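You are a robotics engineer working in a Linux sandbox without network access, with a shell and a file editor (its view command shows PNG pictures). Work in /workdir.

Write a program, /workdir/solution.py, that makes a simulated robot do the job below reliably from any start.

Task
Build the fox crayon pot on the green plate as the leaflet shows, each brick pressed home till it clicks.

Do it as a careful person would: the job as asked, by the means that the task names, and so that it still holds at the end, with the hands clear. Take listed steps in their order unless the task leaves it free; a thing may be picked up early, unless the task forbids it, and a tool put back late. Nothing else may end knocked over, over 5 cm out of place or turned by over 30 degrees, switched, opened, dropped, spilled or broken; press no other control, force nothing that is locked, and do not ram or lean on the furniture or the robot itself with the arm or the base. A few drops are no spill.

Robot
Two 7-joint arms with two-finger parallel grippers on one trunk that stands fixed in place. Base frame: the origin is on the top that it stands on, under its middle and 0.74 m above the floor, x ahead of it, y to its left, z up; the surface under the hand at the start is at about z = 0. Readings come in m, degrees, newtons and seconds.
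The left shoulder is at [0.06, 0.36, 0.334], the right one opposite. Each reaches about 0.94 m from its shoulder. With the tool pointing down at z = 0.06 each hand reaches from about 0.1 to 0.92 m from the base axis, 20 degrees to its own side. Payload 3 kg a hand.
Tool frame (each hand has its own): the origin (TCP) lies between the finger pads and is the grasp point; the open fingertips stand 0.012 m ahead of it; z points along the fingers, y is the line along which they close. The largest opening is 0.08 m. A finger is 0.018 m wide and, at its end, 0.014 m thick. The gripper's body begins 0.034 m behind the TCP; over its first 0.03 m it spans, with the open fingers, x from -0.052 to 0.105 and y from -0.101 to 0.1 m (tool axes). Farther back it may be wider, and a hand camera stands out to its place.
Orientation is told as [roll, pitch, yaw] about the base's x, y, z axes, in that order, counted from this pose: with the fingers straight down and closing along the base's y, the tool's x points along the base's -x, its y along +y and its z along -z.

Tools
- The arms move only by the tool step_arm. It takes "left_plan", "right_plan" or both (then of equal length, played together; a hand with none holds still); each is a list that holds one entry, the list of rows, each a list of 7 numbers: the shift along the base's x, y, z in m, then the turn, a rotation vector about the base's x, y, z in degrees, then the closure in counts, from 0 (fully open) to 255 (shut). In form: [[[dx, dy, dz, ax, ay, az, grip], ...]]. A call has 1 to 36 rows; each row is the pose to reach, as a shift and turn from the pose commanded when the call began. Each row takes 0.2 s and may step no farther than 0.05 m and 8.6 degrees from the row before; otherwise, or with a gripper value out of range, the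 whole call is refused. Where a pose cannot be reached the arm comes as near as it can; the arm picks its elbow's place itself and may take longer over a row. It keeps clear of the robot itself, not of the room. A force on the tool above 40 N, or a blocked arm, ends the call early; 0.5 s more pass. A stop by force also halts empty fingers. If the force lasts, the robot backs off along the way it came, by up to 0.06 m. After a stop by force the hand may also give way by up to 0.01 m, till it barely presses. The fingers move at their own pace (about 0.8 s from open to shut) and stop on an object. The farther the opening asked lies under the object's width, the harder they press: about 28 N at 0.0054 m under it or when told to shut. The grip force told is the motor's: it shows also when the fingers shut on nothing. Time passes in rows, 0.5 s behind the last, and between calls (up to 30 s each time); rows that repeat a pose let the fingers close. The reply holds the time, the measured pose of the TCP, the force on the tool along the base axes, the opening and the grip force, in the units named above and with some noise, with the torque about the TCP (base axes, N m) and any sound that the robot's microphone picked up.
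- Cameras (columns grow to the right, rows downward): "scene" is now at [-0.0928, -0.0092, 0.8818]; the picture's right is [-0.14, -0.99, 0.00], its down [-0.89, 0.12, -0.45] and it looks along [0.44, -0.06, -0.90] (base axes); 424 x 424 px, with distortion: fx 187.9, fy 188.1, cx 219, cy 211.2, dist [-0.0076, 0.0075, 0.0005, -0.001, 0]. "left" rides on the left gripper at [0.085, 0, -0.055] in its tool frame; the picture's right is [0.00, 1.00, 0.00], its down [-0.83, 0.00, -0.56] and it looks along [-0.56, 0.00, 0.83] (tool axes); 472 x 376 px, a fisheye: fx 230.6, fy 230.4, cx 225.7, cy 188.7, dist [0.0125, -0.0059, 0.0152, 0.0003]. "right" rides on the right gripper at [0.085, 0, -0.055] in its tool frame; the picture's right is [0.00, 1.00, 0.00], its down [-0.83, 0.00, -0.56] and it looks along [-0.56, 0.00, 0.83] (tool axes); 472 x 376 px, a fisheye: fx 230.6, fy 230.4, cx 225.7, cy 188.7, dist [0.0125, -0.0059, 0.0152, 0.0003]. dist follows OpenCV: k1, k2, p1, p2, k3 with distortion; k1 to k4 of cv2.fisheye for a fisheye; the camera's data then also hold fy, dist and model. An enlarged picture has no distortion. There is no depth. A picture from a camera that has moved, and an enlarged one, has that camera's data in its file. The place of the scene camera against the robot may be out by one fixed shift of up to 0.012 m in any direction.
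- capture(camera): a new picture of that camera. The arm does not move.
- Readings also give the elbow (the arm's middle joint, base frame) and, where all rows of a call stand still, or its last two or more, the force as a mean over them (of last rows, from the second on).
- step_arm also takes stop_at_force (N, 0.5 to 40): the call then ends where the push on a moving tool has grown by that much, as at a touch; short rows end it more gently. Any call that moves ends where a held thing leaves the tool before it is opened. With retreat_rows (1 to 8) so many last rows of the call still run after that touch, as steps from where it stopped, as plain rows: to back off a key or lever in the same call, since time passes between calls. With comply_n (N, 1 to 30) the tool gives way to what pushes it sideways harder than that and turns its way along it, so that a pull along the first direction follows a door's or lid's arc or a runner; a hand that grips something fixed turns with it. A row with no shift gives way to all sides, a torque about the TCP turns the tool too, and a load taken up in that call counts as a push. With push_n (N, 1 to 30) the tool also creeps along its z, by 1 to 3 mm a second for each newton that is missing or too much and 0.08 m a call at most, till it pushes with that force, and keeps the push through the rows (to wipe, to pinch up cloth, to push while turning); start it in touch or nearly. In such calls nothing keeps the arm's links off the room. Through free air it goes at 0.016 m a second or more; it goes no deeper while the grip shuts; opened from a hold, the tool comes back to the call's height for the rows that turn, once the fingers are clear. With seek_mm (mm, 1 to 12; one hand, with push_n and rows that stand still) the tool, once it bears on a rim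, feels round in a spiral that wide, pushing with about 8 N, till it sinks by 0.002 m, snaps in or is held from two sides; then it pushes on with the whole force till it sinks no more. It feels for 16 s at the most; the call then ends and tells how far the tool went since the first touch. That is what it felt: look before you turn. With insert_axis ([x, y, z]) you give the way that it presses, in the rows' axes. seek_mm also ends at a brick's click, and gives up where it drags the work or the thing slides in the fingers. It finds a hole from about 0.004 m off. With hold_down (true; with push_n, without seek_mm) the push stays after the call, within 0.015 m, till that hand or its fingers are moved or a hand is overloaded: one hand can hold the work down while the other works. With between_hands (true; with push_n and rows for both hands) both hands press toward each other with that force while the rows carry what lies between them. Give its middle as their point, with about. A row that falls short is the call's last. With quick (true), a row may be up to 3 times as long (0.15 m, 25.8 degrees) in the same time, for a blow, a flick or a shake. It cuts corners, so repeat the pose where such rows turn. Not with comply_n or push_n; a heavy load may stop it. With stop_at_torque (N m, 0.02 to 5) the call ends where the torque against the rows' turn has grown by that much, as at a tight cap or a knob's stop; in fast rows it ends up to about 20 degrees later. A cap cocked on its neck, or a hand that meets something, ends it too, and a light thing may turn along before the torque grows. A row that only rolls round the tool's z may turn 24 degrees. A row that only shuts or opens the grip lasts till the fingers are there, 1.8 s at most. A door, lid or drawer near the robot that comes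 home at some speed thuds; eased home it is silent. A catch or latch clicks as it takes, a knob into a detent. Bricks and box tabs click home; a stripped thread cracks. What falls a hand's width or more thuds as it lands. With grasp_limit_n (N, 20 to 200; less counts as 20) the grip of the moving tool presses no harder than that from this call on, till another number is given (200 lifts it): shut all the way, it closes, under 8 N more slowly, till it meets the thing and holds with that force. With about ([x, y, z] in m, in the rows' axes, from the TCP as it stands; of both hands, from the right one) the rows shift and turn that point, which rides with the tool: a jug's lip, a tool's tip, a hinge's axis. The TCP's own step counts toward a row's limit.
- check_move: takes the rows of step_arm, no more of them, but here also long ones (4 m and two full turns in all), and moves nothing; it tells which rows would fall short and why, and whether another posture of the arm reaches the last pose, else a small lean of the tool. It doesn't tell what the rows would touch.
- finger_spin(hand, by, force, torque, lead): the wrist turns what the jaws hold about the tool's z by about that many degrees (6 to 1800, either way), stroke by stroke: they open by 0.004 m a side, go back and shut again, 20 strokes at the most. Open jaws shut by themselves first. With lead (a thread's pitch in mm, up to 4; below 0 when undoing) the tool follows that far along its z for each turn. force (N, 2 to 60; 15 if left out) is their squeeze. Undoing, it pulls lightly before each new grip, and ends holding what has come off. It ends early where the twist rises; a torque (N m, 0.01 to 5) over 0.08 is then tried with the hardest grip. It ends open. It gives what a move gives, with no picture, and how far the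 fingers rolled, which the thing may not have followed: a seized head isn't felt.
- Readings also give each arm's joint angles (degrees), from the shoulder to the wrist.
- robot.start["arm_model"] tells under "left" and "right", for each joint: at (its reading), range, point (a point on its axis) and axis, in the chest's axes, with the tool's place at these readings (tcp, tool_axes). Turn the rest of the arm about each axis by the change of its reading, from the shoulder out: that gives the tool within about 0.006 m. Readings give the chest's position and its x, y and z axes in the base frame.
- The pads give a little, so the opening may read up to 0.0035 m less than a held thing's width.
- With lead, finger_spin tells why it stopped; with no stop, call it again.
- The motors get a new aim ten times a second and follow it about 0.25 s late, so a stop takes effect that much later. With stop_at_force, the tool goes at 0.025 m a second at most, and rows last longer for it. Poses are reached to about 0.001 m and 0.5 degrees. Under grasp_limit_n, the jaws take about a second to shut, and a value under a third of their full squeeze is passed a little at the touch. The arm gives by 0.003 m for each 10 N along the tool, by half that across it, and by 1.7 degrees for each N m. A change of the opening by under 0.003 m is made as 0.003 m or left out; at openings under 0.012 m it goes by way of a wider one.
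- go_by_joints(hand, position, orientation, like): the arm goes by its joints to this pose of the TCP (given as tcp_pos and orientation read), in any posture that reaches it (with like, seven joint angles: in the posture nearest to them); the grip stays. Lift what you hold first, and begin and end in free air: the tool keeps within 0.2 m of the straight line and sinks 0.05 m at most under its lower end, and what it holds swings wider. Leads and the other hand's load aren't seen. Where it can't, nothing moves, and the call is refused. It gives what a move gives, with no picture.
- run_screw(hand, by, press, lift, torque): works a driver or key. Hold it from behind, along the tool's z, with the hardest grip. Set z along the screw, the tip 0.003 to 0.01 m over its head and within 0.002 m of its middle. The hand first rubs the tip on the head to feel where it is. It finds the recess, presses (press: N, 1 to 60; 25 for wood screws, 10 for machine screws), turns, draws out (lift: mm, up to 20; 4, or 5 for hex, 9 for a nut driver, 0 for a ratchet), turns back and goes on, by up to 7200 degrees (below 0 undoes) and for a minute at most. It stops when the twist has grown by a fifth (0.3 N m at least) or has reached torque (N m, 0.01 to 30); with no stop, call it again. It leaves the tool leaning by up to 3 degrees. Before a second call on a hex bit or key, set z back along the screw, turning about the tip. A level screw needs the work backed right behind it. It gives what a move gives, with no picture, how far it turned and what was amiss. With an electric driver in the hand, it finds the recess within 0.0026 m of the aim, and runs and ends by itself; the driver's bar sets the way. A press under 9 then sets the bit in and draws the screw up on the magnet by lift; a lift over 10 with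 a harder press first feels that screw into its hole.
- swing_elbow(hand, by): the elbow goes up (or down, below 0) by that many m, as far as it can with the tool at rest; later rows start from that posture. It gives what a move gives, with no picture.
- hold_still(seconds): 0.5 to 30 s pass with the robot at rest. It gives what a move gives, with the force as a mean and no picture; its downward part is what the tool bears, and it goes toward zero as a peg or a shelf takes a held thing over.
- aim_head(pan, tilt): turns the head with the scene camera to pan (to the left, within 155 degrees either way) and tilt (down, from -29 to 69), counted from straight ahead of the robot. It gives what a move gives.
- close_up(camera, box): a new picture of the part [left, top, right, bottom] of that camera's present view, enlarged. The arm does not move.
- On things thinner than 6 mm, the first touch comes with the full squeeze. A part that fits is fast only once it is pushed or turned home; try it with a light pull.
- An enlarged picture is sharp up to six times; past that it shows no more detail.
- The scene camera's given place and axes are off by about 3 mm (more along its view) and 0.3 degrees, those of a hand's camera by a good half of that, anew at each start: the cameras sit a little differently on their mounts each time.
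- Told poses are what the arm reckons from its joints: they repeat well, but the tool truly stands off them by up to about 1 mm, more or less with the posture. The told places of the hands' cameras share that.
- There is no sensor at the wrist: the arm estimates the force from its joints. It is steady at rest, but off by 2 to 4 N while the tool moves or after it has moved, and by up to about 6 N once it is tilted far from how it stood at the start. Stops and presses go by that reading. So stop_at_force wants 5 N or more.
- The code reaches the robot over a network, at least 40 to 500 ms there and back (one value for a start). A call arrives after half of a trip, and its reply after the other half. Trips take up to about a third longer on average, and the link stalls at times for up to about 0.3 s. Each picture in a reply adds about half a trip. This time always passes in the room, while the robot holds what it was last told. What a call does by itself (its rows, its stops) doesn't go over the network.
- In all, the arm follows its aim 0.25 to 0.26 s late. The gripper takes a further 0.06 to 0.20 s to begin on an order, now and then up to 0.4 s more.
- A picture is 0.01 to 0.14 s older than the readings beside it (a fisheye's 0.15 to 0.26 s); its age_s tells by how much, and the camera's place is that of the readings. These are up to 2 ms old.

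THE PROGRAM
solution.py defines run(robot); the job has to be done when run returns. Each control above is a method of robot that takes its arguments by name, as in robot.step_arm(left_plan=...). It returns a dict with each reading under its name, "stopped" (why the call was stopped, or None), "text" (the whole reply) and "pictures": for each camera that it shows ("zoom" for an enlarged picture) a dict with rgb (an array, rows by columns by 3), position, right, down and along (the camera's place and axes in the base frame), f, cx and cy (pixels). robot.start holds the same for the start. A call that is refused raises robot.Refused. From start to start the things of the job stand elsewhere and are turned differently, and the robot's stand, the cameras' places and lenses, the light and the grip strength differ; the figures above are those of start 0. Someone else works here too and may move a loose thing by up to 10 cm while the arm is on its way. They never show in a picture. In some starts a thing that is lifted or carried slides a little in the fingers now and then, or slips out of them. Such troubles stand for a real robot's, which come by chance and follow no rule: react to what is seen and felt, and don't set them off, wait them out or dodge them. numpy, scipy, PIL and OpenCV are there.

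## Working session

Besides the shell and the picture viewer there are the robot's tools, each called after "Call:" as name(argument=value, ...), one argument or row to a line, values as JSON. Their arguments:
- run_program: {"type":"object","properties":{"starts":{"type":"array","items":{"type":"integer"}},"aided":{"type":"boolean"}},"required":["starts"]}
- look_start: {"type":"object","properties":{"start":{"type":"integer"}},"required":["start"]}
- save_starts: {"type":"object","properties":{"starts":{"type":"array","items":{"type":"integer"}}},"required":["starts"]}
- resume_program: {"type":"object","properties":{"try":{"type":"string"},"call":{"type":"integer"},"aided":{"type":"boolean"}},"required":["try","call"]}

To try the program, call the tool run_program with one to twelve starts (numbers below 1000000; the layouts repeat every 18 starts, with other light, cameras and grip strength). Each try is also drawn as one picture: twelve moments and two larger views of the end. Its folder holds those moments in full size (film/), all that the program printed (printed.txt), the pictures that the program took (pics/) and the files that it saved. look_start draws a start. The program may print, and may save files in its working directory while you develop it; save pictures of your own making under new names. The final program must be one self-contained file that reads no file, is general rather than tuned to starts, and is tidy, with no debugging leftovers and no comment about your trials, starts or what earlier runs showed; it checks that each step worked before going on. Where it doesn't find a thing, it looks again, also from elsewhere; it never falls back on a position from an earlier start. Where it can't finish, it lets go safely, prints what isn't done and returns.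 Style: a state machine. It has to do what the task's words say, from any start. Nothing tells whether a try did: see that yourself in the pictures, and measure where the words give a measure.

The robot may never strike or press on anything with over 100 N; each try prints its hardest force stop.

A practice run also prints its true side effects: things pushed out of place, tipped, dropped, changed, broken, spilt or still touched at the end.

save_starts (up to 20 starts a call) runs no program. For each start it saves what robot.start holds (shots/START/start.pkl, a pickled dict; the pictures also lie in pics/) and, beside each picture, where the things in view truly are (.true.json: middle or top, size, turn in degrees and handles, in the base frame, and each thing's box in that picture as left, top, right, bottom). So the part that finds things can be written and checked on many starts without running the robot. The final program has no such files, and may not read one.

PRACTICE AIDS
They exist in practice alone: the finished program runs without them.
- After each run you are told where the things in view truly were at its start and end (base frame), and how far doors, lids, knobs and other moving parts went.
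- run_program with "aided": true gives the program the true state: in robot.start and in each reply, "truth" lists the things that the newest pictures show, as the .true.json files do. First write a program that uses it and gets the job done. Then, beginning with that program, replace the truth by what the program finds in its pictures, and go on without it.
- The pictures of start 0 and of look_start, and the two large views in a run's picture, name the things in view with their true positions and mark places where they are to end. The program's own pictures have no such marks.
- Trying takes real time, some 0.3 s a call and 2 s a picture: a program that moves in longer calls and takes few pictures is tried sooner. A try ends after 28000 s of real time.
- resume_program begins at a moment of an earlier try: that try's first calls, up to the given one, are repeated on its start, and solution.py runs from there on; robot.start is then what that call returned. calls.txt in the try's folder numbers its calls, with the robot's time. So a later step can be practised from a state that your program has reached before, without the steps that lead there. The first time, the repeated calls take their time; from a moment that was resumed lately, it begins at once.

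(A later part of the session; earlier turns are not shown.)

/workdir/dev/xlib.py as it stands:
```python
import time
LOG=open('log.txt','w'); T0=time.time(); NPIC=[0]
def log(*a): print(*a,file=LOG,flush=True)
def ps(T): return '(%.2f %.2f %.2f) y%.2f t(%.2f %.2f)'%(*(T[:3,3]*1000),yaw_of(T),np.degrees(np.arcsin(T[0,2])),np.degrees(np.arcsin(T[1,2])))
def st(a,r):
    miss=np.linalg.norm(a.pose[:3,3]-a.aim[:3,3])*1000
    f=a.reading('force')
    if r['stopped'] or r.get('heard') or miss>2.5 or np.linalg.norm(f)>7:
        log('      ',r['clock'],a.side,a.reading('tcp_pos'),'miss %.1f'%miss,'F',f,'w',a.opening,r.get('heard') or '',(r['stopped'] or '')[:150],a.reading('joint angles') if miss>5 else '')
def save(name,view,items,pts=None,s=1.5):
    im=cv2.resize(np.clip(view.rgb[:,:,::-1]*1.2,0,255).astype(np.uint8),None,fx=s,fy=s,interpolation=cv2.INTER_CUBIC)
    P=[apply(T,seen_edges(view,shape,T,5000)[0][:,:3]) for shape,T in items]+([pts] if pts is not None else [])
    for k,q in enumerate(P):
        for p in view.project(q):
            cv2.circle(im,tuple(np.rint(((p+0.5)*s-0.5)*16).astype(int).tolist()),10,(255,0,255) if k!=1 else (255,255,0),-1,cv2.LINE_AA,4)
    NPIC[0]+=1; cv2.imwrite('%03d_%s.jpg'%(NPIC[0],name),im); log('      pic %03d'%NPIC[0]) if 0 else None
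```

```bash
cd /workdir/dev && ls -la && cat mk.sh && cat p1_geometry.py p2_fit.py
```

```text
total 176
drwxr-xr-x 2 agent agent  4096 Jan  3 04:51 .
drwxr-xr-x 8 agent agent  4096 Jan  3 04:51 ..
-rw-r--r-- 1 agent agent   711 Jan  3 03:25 e1.py
-rw-r--r-- 1 agent agent  1578 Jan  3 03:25 e2.py
-rw-r--r-- 1 agent agent  1450 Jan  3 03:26 e3.py
-rw-r--r-- 1 agent agent  1271 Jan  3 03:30 e4.py
-rw-r--r-- 1 agent agent  1284 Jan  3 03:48 e5.py
-rw-r--r-- 1 agent agent  1056 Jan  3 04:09 e6.py
-rw-r--r-- 1 agent agent 26120 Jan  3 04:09 layouts.pkl
-rw-r--r-- 1 agent agent  1271 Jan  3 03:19 lib0.py
-rwxr-xr-x 1 agent agent   300 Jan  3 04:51 mk.sh
-rw-r--r-- 1 agent agent   814 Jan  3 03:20 mont.py
-rw-r--r-- 1 agent agent 10560 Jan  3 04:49 p1_geometry.py
-rw-r--r-- 1 agent agent  8258 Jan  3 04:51 p2_fit.py
-rw-r--r-- 1 agent agent 10161 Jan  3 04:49 p3_find.py
-rw-r--r-- 1 agent agent  7847 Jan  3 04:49 p4_arm.py
-rw-r--r-- 1 agent agent 11028 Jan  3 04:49 p5_plan.py
-rw-r--r-- 1 agent agent 22406 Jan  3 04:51 p6_job.py
-rw-r--r-- 1 agent agent   964 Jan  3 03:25 t.py
-rw-r--r-- 1 agent agent  1220 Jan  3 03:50 x1.py
-rw-r--r-- 1 agent agent   801 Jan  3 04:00 x2.py
-rw-r--r-- 1 agent agent  2005 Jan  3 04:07 x3.py
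-rw-r--r-- 1 agent agent  1026 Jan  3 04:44 x4.py
-rw-r--r-- 1 agent agent  1189 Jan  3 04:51 xlib.py
#!/bin/bash
# mk.sh [exp.py] : all parts + xlib (+ experiment);  mk.sh final : tidy program
cd /workdir/dev
if [ "$1" = final ]; then cat p[1-9]_*.py | grep -v '#DBG$' > ../solution.py; else cat p[1-9]_*.py xlib.py $1 > ../solution.py; fi
python3 -m py_compile ../solution.py && wc -l ../solution.py
from collections import Counter
from functools import cache, cached_property
from itertools import product

import cv2
import numpy as np
from scipy.spatial.transform import Rotation

# ---------------------------------------------------------------- geometry

PITCH = 0.016
BRICK_H = 0.0192
PLATE_H = 0.0064
STUD_H = 0.0042
STUD_R = 0.00463
BORE_R = 0.00287
PLAY = 0.00015
SLOPE_LIP = 0.004
MAT_H = 0.006
UP = np.array([0.0, 0.0, 1.0])


def pose(position=(0, 0, 0), yaw=0.0, turn=None):
    """A 4 x 4 pose from a place and either a yaw (degrees) or a rotation matrix."""
    out = np.eye(4)
    out[:3, :3] = rotation([0, 0, yaw]) if turn is None else turn
    out[:3, 3] = position
    return out


def rotation(vector):
    return Rotation.from_rotvec(np.asarray(vector, float), degrees=True).as_matrix()


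def turn_between(start, end):
    """The rotation vector (degrees, base axes) that takes one pose to another."""
    return Rotation.from_matrix(end[:3, :3] @ start[:3, :3].T).as_rotvec(degrees=True)


def moved(frame, shift=(0, 0, 0), turn=(0, 0, 0)):
    """The pose shifted along, and turned on the spot about, the base's axes."""
    return pose(frame[:3, 3] + shift, turn=rotation(turn) @ frame[:3, :3])


def raised(frame, height):
    """The pose lifted to this height, unless it is higher already."""
    return moved(frame, max(0.0, height - frame[2, 3]) * UP)


def apply(frame, points):
    return np.asarray(points, float) @ frame[:3, :3].T + frame[:3, 3]


def yaw_of(frame):
    return np.degrees(np.arctan2(frame[1, 0], frame[0, 0]))


def tilt_of(frame):
    return np.degrees(np.arccos(np.clip(frame[2, 2], -1, 1)))


def wrap(angle, period=360.0):
    return (angle + period / 2) % period - period / 2


def unit(vectors):
    return vectors / (np.linalg.norm(vectors, axis=-1, keepdims=True) + 1e-12)


def box_planes(low, high):
    """Half-spaces n . p <= d of a box, as rows [n, d]."""
    return np.vstack([np.c_[np.eye(3), high], np.c_[-np.eye(3), -np.asarray(low, float)]])


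def moved_planes(frame, planes):
    normals = planes[:, :3] @ frame[:3, :3].T
    return np.c_[normals, planes[:, 3] + normals @ frame[:3, 3]]


def behind_solids(points, eye, solids):
    """Which points have a convex solid between them and the eye."""
    hidden = np.zeros(len(points), bool)
    rays = unit(eye - points)
    for planes in solids:
        room = planes[:, 3] - 0.00015 - points @ planes[:, :3].T
        rate = rays @ planes[:, :3].T + 1e-12
        reach = room / rate
        enter = np.where(rate < 0, reach, 0).max(1)
        leave = np.where(rate > 0, reach, np.linalg.norm(eye - points, axis=1)[:, None]).min(1)
        hidden |= np.maximum(enter, 0) < leave
    return hidden


def behind_studs(points, eye, studs):
    """Which points have an upright stud between them and an eye above."""
    if len(studs) == 0:
        return np.zeros(len(points), bool)
    rays = unit(eye - points)
    rise = np.maximum(rays[:, 2:], 1e-3)
    low = np.maximum((studs[:, 2] - points[:, 2:]) / rise, 0)
    high = (studs[:, 2] + STUD_H - 0.0002 - points[:, 2:]) / rise
    dx, dy = studs[:, 0] - points[:, :1], studs[:, 1] - points[:, 1:2]
    flat = (rays[:, :2] ** 2).sum(1, keepdims=True) + 1e-9
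    nearest = np.clip((dx * rays[:, :1] + dy * rays[:, 1:2]) / flat, low, high)
    miss = np.hypot(dx - nearest * rays[:, :1], dy - nearest * rays[:, 1:2])
    return ((high > low) & (miss < STUD_R - 0.0002)).any(1)


def line_samples(start, end, spacing=0.0016):
    start, end = np.asarray(start, float), np.asarray(end, float)
    count = max(2, int(np.linalg.norm(end - start) / spacing))
    points = start + (np.arange(count)[:, None] + 0.5) / count * (end - start)
    return np.c_[points, np.tile(unit(end - start), (count, 1))]


def circle_samples(centre, radius, count):
    angles = (np.arange(count) + 0.5) * 2 * np.pi / count
    cos, sin, zero = np.cos(angles), np.sin(angles), np.zeros(count)
    return np.c_[centre + radius * np.c_[cos, sin, zero], -sin, cos, zero]


class Shape:
    """Edges (rows of place and direction), convex solids and studs of a rigid thing."""

    def __init__(self, edges, solids, studs, drums=(), half=(0.0, 0.0)):
        self.body_edges = edges
        self.solids = solids
        self.studs = np.asarray(studs, float).reshape(-1, 3)
        self.drums = list(drums)
        self.half = np.asarray(half)
        rings = [circle_samples(stud + [0, 0, height], radius, count) for stud in self.studs
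                 for height, radius, count in ((STUD_H, STUD_R, 12), (STUD_H, BORE_R, 10), (0, STUD_R, 8))]
        self.edges = np.vstack([edges] + rings)
        self.on_stud = np.arange(len(self.edges)) >= len(edges)

    @cached_property
    def skin(self):
        """Points on the edges and on the faces that look up."""
        line = np.arange(-0.062, 0.063, 0.004)
        grid = np.stack(np.meshgrid(line, line, [0.0]), -1).reshape(-1, 3)
        points = [self.edges[:, :3]]
        for planes in self.solids:
            roofs = planes[planes[:, 2] > 0.1]
            tops = grid + ((roofs[:, 3] - grid @ roofs[:, :3].T) / roofs[:, 2]).min(1, keepdims=True) * UP
            points.append(tops[(tops @ planes[:, :3].T < planes[:, 3] + 1e-6).all(1)])
        return np.vstack(points)

    def solids_at(self, frame):
        return [moved_planes(frame, planes) for planes in self.solids]

    def outline(self, frame, eye, screens=()):
        """The edges that an eye sees of the shape in this pose, in the shape's own axes."""
        inverse = np.linalg.inv(frame)
        eye = apply(inverse, eye)
        edges = [self.edges]
        for foot in self.drums:
            sight = eye[:2] - foot[:2]
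            if np.linalg.norm(sight) > 2 * PITCH:
                side = np.arccos((PITCH - PLAY) / np.linalg.norm(sight))
                for angle in np.arctan2(sight[1], sight[0]) + np.array([-side, side]):
                    start = foot + (PITCH - PLAY) * np.array([np.cos(angle), np.sin(angle), 0])
                    edges.append(line_samples(start, start + BRICK_H * UP))
        edges = np.vstack(edges)
        on_stud = np.r_[self.on_stud, np.zeros(len(edges) - len(self.edges), bool)]
        solids = self.solids + [moved_planes(inverse, planes) for planes in screens]
        shown = np.flatnonzero(~behind_solids(edges[:, :3], eye, solids))
        shown = shown[~behind_studs(edges[shown, :3], eye, self.studs)]
        return edges[shown], on_stud[shown]


def stud_grid(columns, rows, height):
    return [((i - (columns - 1) / 2) * PITCH, (j - (rows - 1) / 2) * PITCH, height)
            for i in range(columns) for j in range(rows)]


def prism(profile, half_width):
    """Edges and half-spaces of an anticlockwise x-z profile drawn out along y."""
    edges, planes = [], [[0, 1, 0, half_width], [0, -1, 0, half_width]]
    for (x0, z0), (x1, z1) in zip(profile, profile[1:] + profile[:1]):
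        edges.append(line_samples((x0, -half_width, z0), (x0, half_width, z0)))
        edges += [line_samples((x0, y, z0), (x1, y, z1)) for y in (-half_width, half_width)]
        normal = unit(np.array([z1 - z0, 0, x0 - x1]))
        planes.append([*normal, normal @ (x0, 0, z0)])
    return np.vstack(edges), [np.array(planes)]


def block_shape(columns, rows, height):
    x, y = columns * PITCH / 2 - PLAY, rows * PITCH / 2 - PLAY
    return Shape(*prism([(-x, 0), (x, 0), (x, height), (-x, height)], y),
                 stud_grid(columns, rows, height), half=(x, y))


def slope_shape():
    """The studs stand on the -x half and the roof falls toward +x."""
    x = PITCH - PLAY
    profile = [(-x, 0), (x, 0), (x, SLOPE_LIP), (0, BRICK_H), (-x, BRICK_H)]
    return Shape(*prism(profile, x), stud_grid(2, 2, BRICK_H)[:2], half=(x, x))


def round_shape():
    radius = PITCH - PLAY
    edges = np.vstack([circle_samples(height * UP, radius, 60) for height in (0, BRICK_H)])
    walls = circle_samples(np.zeros(3), 1.0, 30)[:, :3]
    planes = np.vstack([np.c_[walls, np.full(30, radius)], [[0, 0, 1, BRICK_H], [0, 0, -1, 0]]])
    return Shape(edges, [planes], stud_grid(2, 2, BRICK_H), [np.zeros(3)], (radius, radius))


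def joined(parts):
    """One shape from (shape, pose) pairs, without the studs that other parts cover."""
    edges = [np.c_[apply(frame, shape.body_edges[:, :3]), shape.body_edges[:, 3:] @ frame[:3, :3].T]
             for shape, frame in parts]
    solids = [planes for shape, frame in parts for planes in shape.solids_at(frame)]
    studs = np.vstack([apply(frame, shape.studs) for shape, frame in parts])
    covered = np.any([((studs + 0.002 * UP) @ planes[:, :3].T < planes[:, 3]).all(1) for planes in solids], 0)
    drums = [apply(frame, foot) for shape, frame in parts for foot in shape.drums]
    return Shape(np.vstack(edges), solids, studs[~covered], drums, parts[0][0].half)


SHAPES = {"long": block_shape(4, 2, BRICK_H), "square": block_shape(2, 2, BRICK_H),
          "round": round_shape(), "slope": slope_shape(), "plate": block_shape(8, 8, PLATE_H)}

SYMMETRY = {"long": (0, 180), "square": (0, 90, 180, 270), "round": (0, 90, 180, 270), "slope": (0,)}


# ---------------------------------------------------------------- the model that the leaflet shows

class Slot:
    """A brick's place on the plate: u studs from the left edge and v from the nose's edge."""

    def __init__(self, step, colour, kind, u, v, layer, yaw=0):
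        self.colour, self.kind = colour, kind
        self.name = f"step {step}: {colour} {kind} brick at studs ({u}, {v})"
        self.frame = pose(((u - 4) * PITCH, (v - 4) * PITCH, PLATE_H + layer * BRICK_H), yaw)


MODEL = [Slot(*row) for row in (
    (2, "white", "long", 4, 2, 0, 90),
    (3, "white", "square", 2, 3, 0), (3, "white", "square", 6, 3, 0),
    (4, "orange", "square", 2, 5, 0), (4, "orange", "long", 6, 6, 0, 90), (4, "orange", "long", 3, 7, 0),
    (5, "orange", "long", 6, 4, 1, 90), (5, "orange", "long", 3, 3, 1),
    (6, "orange", "long", 2, 6, 1, 90), (6, "orange", "long", 5, 7, 1),
    (7, "black", "round", 4, 1, 1),
    (8, "orange", "long", 6, 6, 2, 90), (8, "orange", "long", 3, 7, 2), (8, "orange", "square", 2, 5, 2),
    (9, "orange", "square", 4, 3, 2),
    (10, "blue", "round", 2, 3, 2), (10, "blue", "round", 6, 3, 2),
    (11, "brown", "slope", 2, 3, 3), (11, "brown", "slope", 6, 3, 3, 180),
    (12, "white", "round", 4, 7, 3))]


@cache
def work_shape(count):
    """The plate with so many of the model's bricks on it."""
    return joined([(SHAPES["plate"], pose())] + [(SHAPES[slot.kind], slot.frame) for slot in MODEL[:count]])

# ---------------------------------------------------------------- fitting shapes to pictures

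class View:
    """An enlarged (pinhole) picture, with the solids that may stand in the way of its sight."""

    BINS = 12

    def __init__(self, picture, screens=()):
        self.rgb = np.asarray(picture["rgb"])
        self.eye = np.array(picture["position"], float)
        self.axes = unit(np.array([picture["right"], picture["down"], picture["along"]], float))
        self.f = float(picture["f"])
        self.centre = np.array([picture["cx"], picture["cy"]], float)
        self.screens = list(screens)
        self.size = np.array(self.rgb.shape[1::-1])
        self.tone = cv2.GaussianBlur(np.log(self.rgb.astype(np.float32) + 25), (0, 0), 0.8)
        self.maps = {}

    def project(self, points):
        seen = (points - self.eye) @ self.axes.T
        return self.centre + self.f * seen[..., :2] / np.maximum(seen[..., 2:], 1e-3)

    def on_plane(self, pixels, height):
        rays = np.concatenate([(pixels - self.centre) / self.f, np.ones_like(pixels[..., :1])], -1) @ self.axes
        return self.eye + rays * (height - self.eye[2]) / rays[..., 2:]

    def inside(self, pixels, margin=2):
        return ((pixels >= margin) & (pixels <= self.size - 1 - margin)).all(-1)

    def scale(self, point):
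        """Pixels to the metre at this point."""
        return self.f / max((point - self.eye) @ self.axes[2], 1e-3)

    def normals(self, points, directions):
        along = unit(self.project(points + 1e-4 * directions) - self.project(points))
        return np.stack([-along[:, 1], along[:, 0]], 1)

    def edge_maps(self, blur):
        """For each direction, how clearly each pixel lies on an edge across it (0 to 1), spread by blur pixels."""
        blur = round(2 * blur) / 2
        if blur not in self.maps:
            gx = cv2.Scharr(self.tone, cv2.CV_32F, 1, 0, scale=1 / 32)
            gy = cv2.Scharr(self.tone, cv2.CV_32F, 0, 1, scale=1 / 32)
            xx, xy, yy = (gx * gx).sum(2), (gx * gy).sum(2), (gy * gy).sum(2)
            total = xx + yy + 4 * np.percentile(xx + yy, 35) + 0.02 ** 2
            maps = [((xx - yy) * np.cos(2 * angle) + 2 * xy * np.sin(2 * angle)) / total
                    for angle in np.arange(self.BINS) * np.pi / self.BINS]
            maps = [np.maximum(each, 0).astype(np.float32) ** 2 for each in maps]
            self.maps[blur] = np.array([cv2.GaussianBlur(each, (0, 0), blur) if blur else each for each in maps])
        return self.maps[blur]

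    def edge_strength(self, pixels, normals, blur):
        bins = np.rint(np.arctan2(normals[:, 1], normals[:, 0]) / np.pi * self.BINS).astype(int) % self.BINS
        spots = np.clip(np.rint(pixels), 0, self.size - 1).astype(int)
        return self.edge_maps(blur)[bins, spots[..., 1], spots[..., 0]] * self.inside(pixels)

    def edges_near(self, pixels, normals, reach):
        """Offsets along the normals and strengths of the edges within reach of each pixel."""
        steps = np.arange(-np.ceil(2 * reach) - 2, np.ceil(2 * reach) + 3) / 2
        spots = (pixels[:, None] + steps[:, None] * normals[:, None]).astype(np.float32)
        tone = cv2.remap(self.tone, spots[..., 0], spots[..., 1], cv2.INTER_CUBIC, borderMode=cv2.BORDER_REPLICATE)
        slope = np.linalg.norm(tone[:, 2:] - tone[:, :-2], axis=2)
        before, here, after = slope[:, :-2], slope[:, 1:-1], slope[:, 2:]
        peak = (here > before) & (here >= after)
        offsets = steps[2:-2] + np.where(peak, 0.25 * (before - after) / np.minimum(before - 2 * here + after, -1e-9), 0)
        return offsets, peak * here ** 2 / (here ** 2 + 0.035 ** 2)


def seen_edges(view, shape, frame, most=900):
    """Up to so many visible edge samples of the shape that lie in the picture."""
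    edges, on_stud = shape.outline(frame, view.eye, view.screens)
    chosen = np.flatnonzero(view.inside(view.project(apply(frame, edges[:, :3])), 4))
    if len(chosen) > most:
        chosen = np.random.default_rng(0).choice(chosen, most, replace=False)
    return edges[chosen], on_stud[chosen]


def search(view, shape, frames, reach, step, most=300):
    """Each pose slid level to where its edges match the picture best: (score, pose) pairs, best first."""
    line = np.arange(-round(reach / step), round(reach / step) + 1) * step
    shifts = np.stack(np.meshgrid(line, line, [0.0]), -1).reshape(-1, 3)
    found = []
    for frame in frames:
        edges, _ = seen_edges(view, shape, frame, most)
        if len(edges) < 30:
            continue
        points = apply(frame, edges[:, :3])
        normals = view.normals(points, edges[:, 3:] @ frame[:3, :3].T)
        blur = 0.5 * step * view.scale(frames[0][:3, 3])
        scores = view.edge_strength(view.project(points + shifts[:, None]), normals, blur).mean(1)
        found.append((scores.max(), moved(frame, shifts[scores.argmax()])))
    return sorted(found, key=lambda pair: -pair[0])


def refine(views, shape, frame, slack, prior=None, start=0.001):
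    """The pose drawn onto the nearest edges; slack (m, m, m, deg, deg, deg) says how far it may be from the prior."""
    prior = frame if prior is None else prior
    stiffness = np.diag(1 / np.r_[slack[:3], np.radians(slack[3:])] ** 2)
    for width in start * np.array([1.0, 0.6, 0.35]):
        sights = []
        for view in views:
            edges, _ = seen_edges(view, shape, frame)
            if len(edges) < 20:
                continue
            points = apply(frame, edges[:, :3])
            pixels, normals = view.project(points), view.normals(points, edges[:, 3:] @ frame[:3, :3].T)
            spread = max(width * view.scale(points.mean(0)), 0.7)
            sights.append((view, edges[:, :3], pixels, normals, spread, *view.edges_near(pixels, normals, 3 * spread)))
        for _ in range(6):
            matrix = stiffness.copy()
            pull = stiffness @ np.r_[prior[:3, 3] - frame[:3, 3], np.radians(turn_between(frame, prior))]
            for view, local, pixels, normals, spread, offsets, strengths in sights:
                points = apply(frame, local)
                now = view.project(points)
                errors = offsets - ((now - pixels) * normals).sum(1, keepdims=True)
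                votes = strengths * np.exp(-0.5 * (errors / spread) ** 2)
                total = votes.sum(1)
                error = (votes * errors).sum(1) / (total + 1e-9)
                weight = total / (total + 0.3) * min(1.0, 150 / len(points)) / 0.7 ** 2
                across = normals @ view.axes[:2] * view.f - ((now - view.centre) * normals).sum(1)[:, None] * view.axes[2]
                across /= ((points - view.eye) @ view.axes[2])[:, None]
                rates = np.c_[across, np.cross(points - frame[:3, 3], across)]
                matrix += rates.T @ (rates * weight[:, None])
                pull += rates.T @ (weight * error)
            change = np.linalg.solve(matrix, pull)
            frame = moved(frame, change[:3], np.degrees(change[3:]))
    return frame


def match(view, shape, frame):
    """The share of the shape's visible edges that the picture bears out: of the body's, of the studs'."""
    edges, on_stud = seen_edges(view, shape, frame)
    if len(edges) < 20:
        return 0.0, 0.0
    points = apply(frame, edges[:, :3])
    pixels, normals = view.project(points), view.normals(points, edges[:, 3:] @ frame[:3, :3].T)
    spread = max(0.0003 * view.scale(points.mean(0)), 0.8)
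    offsets, strengths = view.edges_near(pixels, normals, 2 * spread)
    hits = (strengths * np.exp(-0.5 * (offsets / spread) ** 2)).max(1)
    return hits[~on_stud].sum() / max((~on_stud).sum(), 10), hits[on_stud].sum() / max(on_stud.sum(), 10)


def locate(view, shape, frame, reach, turns=(0,), slack=(0.005, 0.005, 0.005, 3, 3, 3)):
    """The best fit within reach of a guessed pose, and how well it matches."""
    guesses = search(view, shape, [moved(frame, turn=(0, 0, turn)) for turn in turns], reach, max(0.0008, reach / 12))
    best = frame, 0.0
    for _, start in guesses[:2]:
        fit = refine([view], shape, refine([view], shape, start, slack), slack, start=0.0005)
        best = max(best, (fit, np.sqrt(np.prod(match(view, shape, fit)))), key=lambda pair: pair[1])
    return best
```

```bash
cd /workdir/dev && cat p3_find.py p4_arm.py
```

```text
# ---------------------------------------------------------------- finding things

LEVEL = np.array([0.004, 0.004, 0.003, 1.5, 1.5, 6.0])
LOOSE = np.array([0.006, 0.006, 0.004, 10.0, 10.0, 10.0])


class Brick:
    """A loose brick, with the colour shares from each picture that showed it."""

    def __init__(self, kind, frame, score, shares):
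        self.kind, self.frame, self.score, self.shares = kind, frame, score, shares

    @property
    def colour(self):
        warm, blue, dark = np.mean(self.shares, 0)
        if blue > 0.08:
            return "blue"
        if dark > 0.25 and self.kind in ("round", "slope"):
            return "black" if self.kind == "round" else "brown"
        return "orange" if warm > 0.15 else "white"

    @property
    def shape(self):
        return SHAPES[self.kind]

    @property
    def middle(self):
        return apply(self.frame, BRICK_H / 2 * UP)


def from_above(view, height, grain, reach=0.2):
    """The picture laid flat on a level plane: the image, each pixel's place and whether the picture covers it."""
    corners = view.on_plane(np.array([[0, 0], [1, 0], [0, 1], [1, 1], [0.5, 0.5]]) * (view.size - 1.0), height)
    low = np.maximum(corners.min(0), corners[4] - reach)
    high = np.minimum(corners.max(0), corners[4] + reach)
    x, y = np.meshgrid(np.arange(low[0], high[0], grain), np.arange(low[1], high[1], grain))
    places = np.stack([x, y, np.full_like(x, height)], -1)
    pixels = view.project(places).astype(np.float32)
    image = cv2.remap(view.rgb, pixels[..., 0], pixels[..., 1], cv2.INTER_LINEAR, borderMode=cv2.BORDER_REPLICATE)
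    return image, places, view.inside(pixels)


def find_studs(view, height):
    """Places and strengths of the rings that studs at about this height show."""
    grain = 0.0005
    image, places, covered = from_above(view, height, grain)
    tone = cv2.GaussianBlur(np.log(image.astype(np.float32) + 25), (0, 0), 0.8)
    gx = cv2.Scharr(tone, cv2.CV_32F, 1, 0, scale=1 / 32)
    gy = cv2.Scharr(tone, cv2.CV_32F, 0, 1, scale=1 / 32)
    xx, xy, yy = (gx * gx).sum(2), (gx * gy).sum(2), (gy * gy).sum(2)
    total = xx + yy + 4 * np.percentile((xx + yy)[covered], 35) + 0.02 ** 2
    u, v = np.meshgrid(*[np.arange(-12, 13) * grain] * 2)
    radius, angle = np.hypot(u, v), np.arctan2(v, u)
    ring = sum(np.exp(-0.5 * ((radius - r) / 0.0005) ** 2) / r for r in (BORE_R, STUD_R))
    ring /= ring.sum()
    strength = (cv2.filter2D((xx - yy) / total, -1, ring * np.cos(2 * angle))
                + cv2.filter2D(2 * xy / total, -1, ring * np.sin(2 * angle))) * covered
    peaks = (strength >= cv2.dilate(strength, np.ones((15, 15), np.uint8))) & (strength > 0.4)
    return places[peaks], strength[peaks]


def brick_guesses(studs):
    """(kind, pose, studs used) for each way that a pair of studs and its neighbours could be one brick's."""
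    gaps = np.linalg.norm(studs[:, None] - studs, axis=2)
    guesses = {}
    for i, j in np.argwhere(np.abs(gaps - PITCH) < 0.002):
        step = studs[j] - studs[i]
        yaw = np.degrees(np.arctan2(step[1], step[0]))
        between = (studs[i] + studs[j]) / 2 - (BRICK_H + STUD_H) * UP
        for kind, turn, offset, least in (("long", 0, (0, 0.5), 7), ("long", 0, (1, 0.5), 7), ("square", 0, (0, 0.5), 4),
                                          ("round", 0, (0, 0.5), 3), ("slope", 90, (0, 0.5), 2)):
            frame = pose(apply(pose(between, yaw), np.r_[offset, 0] * PITCH), yaw + turn)
            misses = np.linalg.norm(apply(frame, SHAPES[kind].studs)[:, None, :2] - studs[:, :2], axis=2)
            used = frozenset(np.flatnonzero(misses.min(0) < 0.003))
            if len(used) >= least:
                guesses.setdefault((kind, used, i < j if len(used) == 2 else None), frame)
    return [(key[0], frame, key[1]) for key, frame in guesses.items()]


def body_pixels(view, shape, frame):
    """Masks of the picture: the shape's own pixels, and a band round it."""
    mask = np.zeros(view.rgb.shape[:2], np.uint8)
    corners = view.project(apply(frame, shape.body_edges[:, :3]))
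    cv2.fillConvexPoly(mask, cv2.convexHull(np.rint(np.clip(corners, -5000, 5000)).astype(np.int32)), 1)
    millimetre = view.scale(frame[:3, 3]) / 1000
    inner = cv2.distanceTransform(mask, cv2.DIST_L2, 3) > millimetre
    outer = cv2.distanceTransform(1 - mask, cv2.DIST_L2, 3)
    return inner, (outer > 3 * millimetre) & (outer < 14 * millimetre)


def hue_and_fullness(rgb):
    hsv = cv2.cvtColor(np.asarray(rgb, np.float32).reshape(-1, 1, 3) / 255, cv2.COLOR_RGB2HSV)
    return hsv.reshape(np.shape(rgb)).transpose(-1, *range(np.ndim(rgb) - 1))


def colour_shares(view, shape, frame):
    """The shares of the shape's pixels that are warm, blue and dark."""
    inner, band = body_pixels(view, shape, frame)
    if inner.sum() < 30 or band.sum() < 30:
        return np.zeros(3)
    hue, fullness, value = hue_and_fullness(cv2.blur(view.rgb, (3, 3))[inner])
    around = np.median(view.rgb[band].max(1)) / 255
    return np.array([((np.abs(wrap(hue - 12)) < 18) & (fullness > 0.5)).mean(),
                     ((np.abs(hue - 225) < 25) & (fullness > 0.5)).mean(), (value < 0.6 * around).mean()])


def fit_brick(view, kind, frame):
    """The brick that this guess settles on, upright or leaning."""
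    shape = SHAPES[kind]
    guesses = [moved(frame, turn=(0, 0, turn)) for turn in (-4, 0, 4)]
    fits = []
    for _, start in search(view, shape, guesses, 0.002, 0.001, 150)[:1]:
        level = refine([view], shape, start, LEVEL)
        for fit in (level, refine([view], shape, start, LOOSE, start=0.0022)):
            fits.append((np.mean(match(view, shape, fit)) - 0.002 * tilt_of(fit), fit))
    score, frame = max(fits, key=lambda pair: pair[0], default=(0.0, frame))
    return Brick(kind, frame, score, [colour_shares(view, shape, frame)])


def overlap(first, second):
    """Whether two bricks would fill the same room."""
    for one, other in ((first, second), (second, first)):
        core = apply(one.frame, one.shape.studs * [1, 1, 0.5])
        if (np.abs(apply(np.linalg.inv(other.frame), core)[:, :2]) < other.shape.half).all(1).any():
            return True
    return False


def best_apart(bricks):
    """Of bricks that would fill the same room, the one that explains the most."""
    kept = []
    for brick in sorted(bricks, key=lambda each: -each.score - 0.025 * len(each.shape.studs)):
        if not any(overlap(brick, other) for other in kept):
            kept.append(brick)
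    return kept


def find_bricks(view, wanted):
    """The upright bricks whose studs show at wanted places."""
    studs, _ = find_studs(view, MAT_H / 2 + BRICK_H + STUD_H)
    guesses = brick_guesses(studs[wanted(studs)])
    bricks, taken = [], set()
    for size in range(8, 1, -1):
        fits = [(fit_brick(view, kind, frame), used) for kind, frame, used in guesses
                if len(used) == size and not used & taken]
        for brick, used in fits:
            if brick.score > 0.55 and (brick.colour, brick.kind) in {(slot.colour, slot.kind) for slot in MODEL}:
                bricks.append(brick)
                taken |= used
    return best_apart(bricks)


def find_plate(view):
    """The rough pose (up to quarter turns) of the largest green patch, or None."""
    image, places, covered = from_above(view, PLATE_H, 0.002, 0.35)
    hue, fullness, _ = hue_and_fullness(cv2.blur(image, (3, 3)))
    green = ((np.abs(hue - 130) < 40) & (fullness > 0.35) & covered).astype(np.uint8)
    green = cv2.morphologyEx(green, cv2.MORPH_OPEN, np.ones((2, 2), np.uint8))
    count, labels = cv2.connectedComponents(cv2.dilate(green, np.ones((5, 5), np.uint8)))
    if count < 2:
        return None
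    patch = (labels == np.bincount(labels[green > 0]).argmax()) & (green > 0)
    centre, sides, yaw = cv2.minAreaRect(1000 * places[patch][:, :2].astype(np.float32))
    return pose((centre[0] / 1000, centre[1] / 1000, 0), yaw) if min(sides) > 90 else None


class Leaflet:
    """The leaflet as an obstacle: it leans back, along the x axis of its frame, from its foot."""

    LEAN = np.tan(np.radians(29))

    def __init__(self, frame, half_width):
        self.frame, self.half_width = frame, half_width
        y, z = np.meshgrid(np.linspace(-half_width, half_width, 60), np.arange(0, 0.2, 0.006))
        self.skin = apply(frame, np.c_[z.ravel() * self.LEAN, y.ravel(), z.ravel()])

    def covers(self, points):
        local = apply(np.linalg.inv(self.frame), points)
        return (local[..., 0] > 0) & (np.abs(local[..., 1]) < self.half_width + 0.1)

    def backed_off(self, tool):
        """The tool's pose drawn back till the hand can turn freely."""
        x, y, z = apply(np.linalg.inv(self.frame), tool[:3, 3])
        excess = x + 0.12 - (z + 0.034) * self.LEAN if abs(y) < self.half_width + 0.12 else 0.0
        return moved(tool, -max(excess, 0.0) * self.frame[:3, 0])


def find_leaflet(view, plate):
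    """The leaflet, from the line behind the plate where the table gives way to white paper, or None."""
    along = np.arange(-0.4, 0.4, 0.004)
    depths = np.arange(0.06, 0.4, 0.002)
    best = None
    for yaw in range(-16, 17):
        frame = pose(plate[:3, 3] * [1, 1, 0], yaw)
        pixels = view.project(apply(frame, np.stack(np.meshgrid(depths, along, [0.0]), -1)[:, :, 0])).astype(np.float32)
        blue = cv2.blur(cv2.remap(view.tone[..., 2], pixels[..., 0], pixels[..., 1], cv2.INTER_LINEAR), (3, 3))
        covered = view.inside(pixels, 4)
        rise = (blue[:, 4:] - blue[:, :-4]) * (covered[:, 4:] & covered[:, :-4])
        scores = np.percentile(rise[np.abs(along) < 0.15], 30, axis=0)
        if best is None or scores.max() > best[0]:
            best = scores.max(), frame, depths[scores.argmax() + 2], rise[:, scores.argmax()]
    score, frame, depth, rise = best
    if score < 0.15:
        return None
    paper = along[cv2.medianBlur(rise.astype(np.float32)[:, None], 5)[:, 0] > 0.4 * score]
    runs = np.split(paper, np.flatnonzero(np.diff(paper) > 0.06) + 1)
    run = max(runs, key=len)
    return Leaflet(frame @ pose((depth - 0.003, (run[0] + run[-1]) / 2, 0)), (run[-1] - run[0]) / 2 + 0.02)


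# ---------------------------------------------------------------- the arms

TOOL_DOWN = np.diag([-1.0, 1.0, -1.0])
FINGERTIP = 0.012
FULL_OPENING = 0.08
HAND_BODY = [([-0.026, -0.104, -0.06], [0.026, 0.104, -0.032]), ([-0.036, -0.107, -0.13], [0.036, 0.107, -0.06]),
             ([-0.055, -0.019, -0.085], [-0.025, 0.019, -0.035])]
HAND_CAMERA = ([0.063, -0.017, -0.09], [0.107, 0.017, -0.043])


def tool_pose(position, yaw, pitch=0.0):
    return pose(position, turn=rotation([0, 0, yaw]) @ rotation([0, pitch, 0]) @ TOOL_DOWN)


def tool_yaw(frame):
    return np.degrees(np.arctan2(-frame[0, 1], frame[1, 1]))


def finger_boxes(closed, opened):
    """The room that the fingers sweep between two openings, as (low, high) boxes in the tool's axes."""
    boxes = []
    for inner, outer, half, back, front in ((0.0, 0.014, 0.009, -0.007, FINGERTIP), (0.006, 0.021, 0.010, -0.017, -0.007),
                                            (0.008, 0.027, 0.011, -0.034, -0.017)):
        boxes.append(([-half, closed / 2 + inner, back], [half, opened / 2 + outer, front]))
        boxes.append(([-half, -opened / 2 - outer, back], [half, -closed / 2 - inner, front]))
    return boxes


class Arm:
    """One arm with its hand camera. Both arms keep the newest readings in one shared dict."""

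    def __init__(self, robot, side, readings):
        self.robot, self.side, self.readings = robot, side, readings
        self.sign = 1 if side == "left" else -1
        self.shoulder = np.array(robot.start["chest position"]) + robot.start["arm_model"][side]["point"][0]
        self.lens = robot.start["pictures"][side]
        axes = np.array([self.lens["right"], self.lens["down"], self.lens["along"]])
        self.camera = np.linalg.inv(self.pose) @ pose(self.lens["position"], turn=axes.T)
        self.mount_error = np.zeros(3)
        self.aim = self.pose
        self.grip = 0
        self.clicks = 0

    def reading(self, name):
        return self.readings[f"{self.side}_{name}"]

    @property
    def pose(self):
        turn = Rotation.from_euler("xyz", self.reading("orientation"), degrees=True).as_matrix()
        return pose(self.reading("tcp_pos"), turn=turn @ TOOL_DOWN)

    @property
    def opening(self):
        return self.reading("gripper_width")

    def bearing(self, place):
        """The level distance and the direction (degrees) of a place from the shoulder."""
        x, y = place[:2] - self.shoulder[:2]
        return np.hypot(x, y), np.degrees(np.arctan2(y, x))

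    def winding(self, tool):
        """How far (degrees) the wrist is wound from the middle of its range."""
        return wrap(tool_yaw(tool) - self.bearing(tool[:3, 3])[1] + self.sign * 45)

    def spin(self, start, end):
        """The turn about the vertical from one pose to the other, the way that the wrist can go."""
        return self.winding(end) - self.winding(start) + self.bearing(end[:3, 3])[1] - self.bearing(start[:3, 3])[1]

    def stretch(self, tool):
        """About how far the wrist is from the shoulder."""
        axis = tool[:3, 2]
        flange = tool[:3, 3] - 0.207 * axis - self.shoulder
        outward = flange * [1, 1, 0]
        return np.linalg.norm(flange - 0.088 * unit(outward - (outward @ axis) * axis))

    def unfolded(self, tool, least=0.24):
        """The pose shifted away from the shoulder till the elbow is clear of its limit."""
        outward = unit((tool[:3, 3] - self.shoulder) * [1, 1, 0])
        while self.stretch(tool) < least:
            tool = moved(tool, 0.005 * outward)
        return tool

    def path(self, start, targets, pace, turn_pace=8.0):
        """Poses through the targets, no more than a row apart."""
        poses = []
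        for end in targets:
            spin = self.spin(start, end)
            lean = turn_between(start, moved(end, turn=(0, 0, -spin)))
            shift = end[:3, 3] - start[:3, 3]
            least = min(self.stretch(start), self.stretch(end), 0.24) - 0.01
            count = int(np.ceil(max(np.linalg.norm(shift) / pace, np.hypot(spin, np.linalg.norm(lean)) / turn_pace) - 0.01))
            poses += [self.unfolded(moved(moved(start, shift * part, lean * part), turn=(0, 0, spin * part)), least)
                      for part in np.linspace(0, 1, count + 1)[1:]]
            start = end
        return poses

    def rows(self, poses):
        return [[*map(float, np.r_[each[:3, 3] - self.aim[:3, 3], turn_between(self.aim, each)]), self.grip] for each in poses]

    def step(self, poses, **options):
        """Plays one row for each pose; False if the call was stopped."""
        reply = self.robot.step_arm(**{f"{self.side}_plan": [self.rows(poses)]}, **options)
        self.readings.update(reply)
        self.clicks += "click" in str(reply.get("heard"))
        self.aim = self.pose if reply["stopped"] else poses[-1]
        st(self, reply)  #DBG
        return not reply["stopped"]

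    def move(self, *targets, pace=0.04, **options):
        """Goes through the poses in free air and settles; False if it was stopped or fell short."""
        poses = self.path(self.aim, targets, pace) + [targets[-1]] * 2
        while poses:
            count = next((i for i, each in enumerate(poses[:36]) if np.linalg.norm(turn_between(self.aim, each)) > 160), 36)
            if not self.step(poses[:count], **options):
                return False
            poses = poses[count:]
        miss, skew = self.pose[:3, 3] - self.aim[:3, 3], turn_between(self.aim, self.pose)
        arrived = np.linalg.norm(miss) < 0.003 and np.linalg.norm(skew) < 2
        self.aim = moved(self.aim, 0.3 * miss, 0.3 * skew) if arrived else self.pose
        return arrived

    def reaches(self, *targets):
        """Whether the arm could go through the poses; the rows' turns are counted on past half a turn."""
        poses = self.path(self.aim, targets, 0.15, 45)[:36]
        spins = np.cumsum([self.spin(*pair) for pair in zip([self.aim] + poses, poses)])
        rows = self.rows(poses)
        for row, spin in zip(rows, spins):
            turn = np.array(row[3:6])
            if abs(turn[2] - spin) > 180:
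                row[3:6] = map(float, turn - 360 * unit(turn))
        text = self.robot.check_move(**{f"{self.side}_plan": [rows]})["text"]
        if "fall short" in text: log("   check", self.side, ps(targets[-1]), len(rows), text[:170])  #DBG
        return "fall short" not in text

    def aim_fingers(self, opening):
        """Sets the opening that the next rows ask for."""
        self.grip = int(round(255 * np.clip(1 - opening / FULL_OPENING, 0, 1)))

    def set_fingers(self, opening):
        self.aim_fingers(opening)
        self.step([self.aim])

    def look_at(self, centre, radius):
        """An enlarged picture of a ball of room, as far as the camera sees it."""
        camera = self.pose @ self.camera
        sight = unit(centre - camera[:3, 3])
        across = unit(np.cross(camera[:3, 1], sight))
        rim = centre + radius * np.array([across, -across, np.cross(sight, across), np.cross(across, sight)])
        seen = apply(np.linalg.inv(camera), rim)
        angles = np.arctan2(np.hypot(seen[:, 0], seen[:, 1]), seen[:, 2])
        pixels = [self.lens["cx"], self.lens["cy"]] + self.lens["f"] * angles[:, None] * unit(seen[:, :2])
        height, width = np.shape(self.lens["rgb"])[:2]
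        low = np.clip(pixels.min(0), (30, 0), (width - 70, height - 70))
        high = np.clip(pixels.max(0), low + 40, (width - 30, height - 30))
        picture = self.robot.close_up(camera=self.side, box=[int(value) for value in (*low, *high)])["pictures"]["zoom"]
        boxes = finger_boxes(self.opening, self.opening) + HAND_BODY[:1]
        view = View(picture, [moved_planes(self.pose, box_planes(*box)) for box in boxes])
        view.eye -= self.pose[:3, :3] @ self.mount_error
        return view
```

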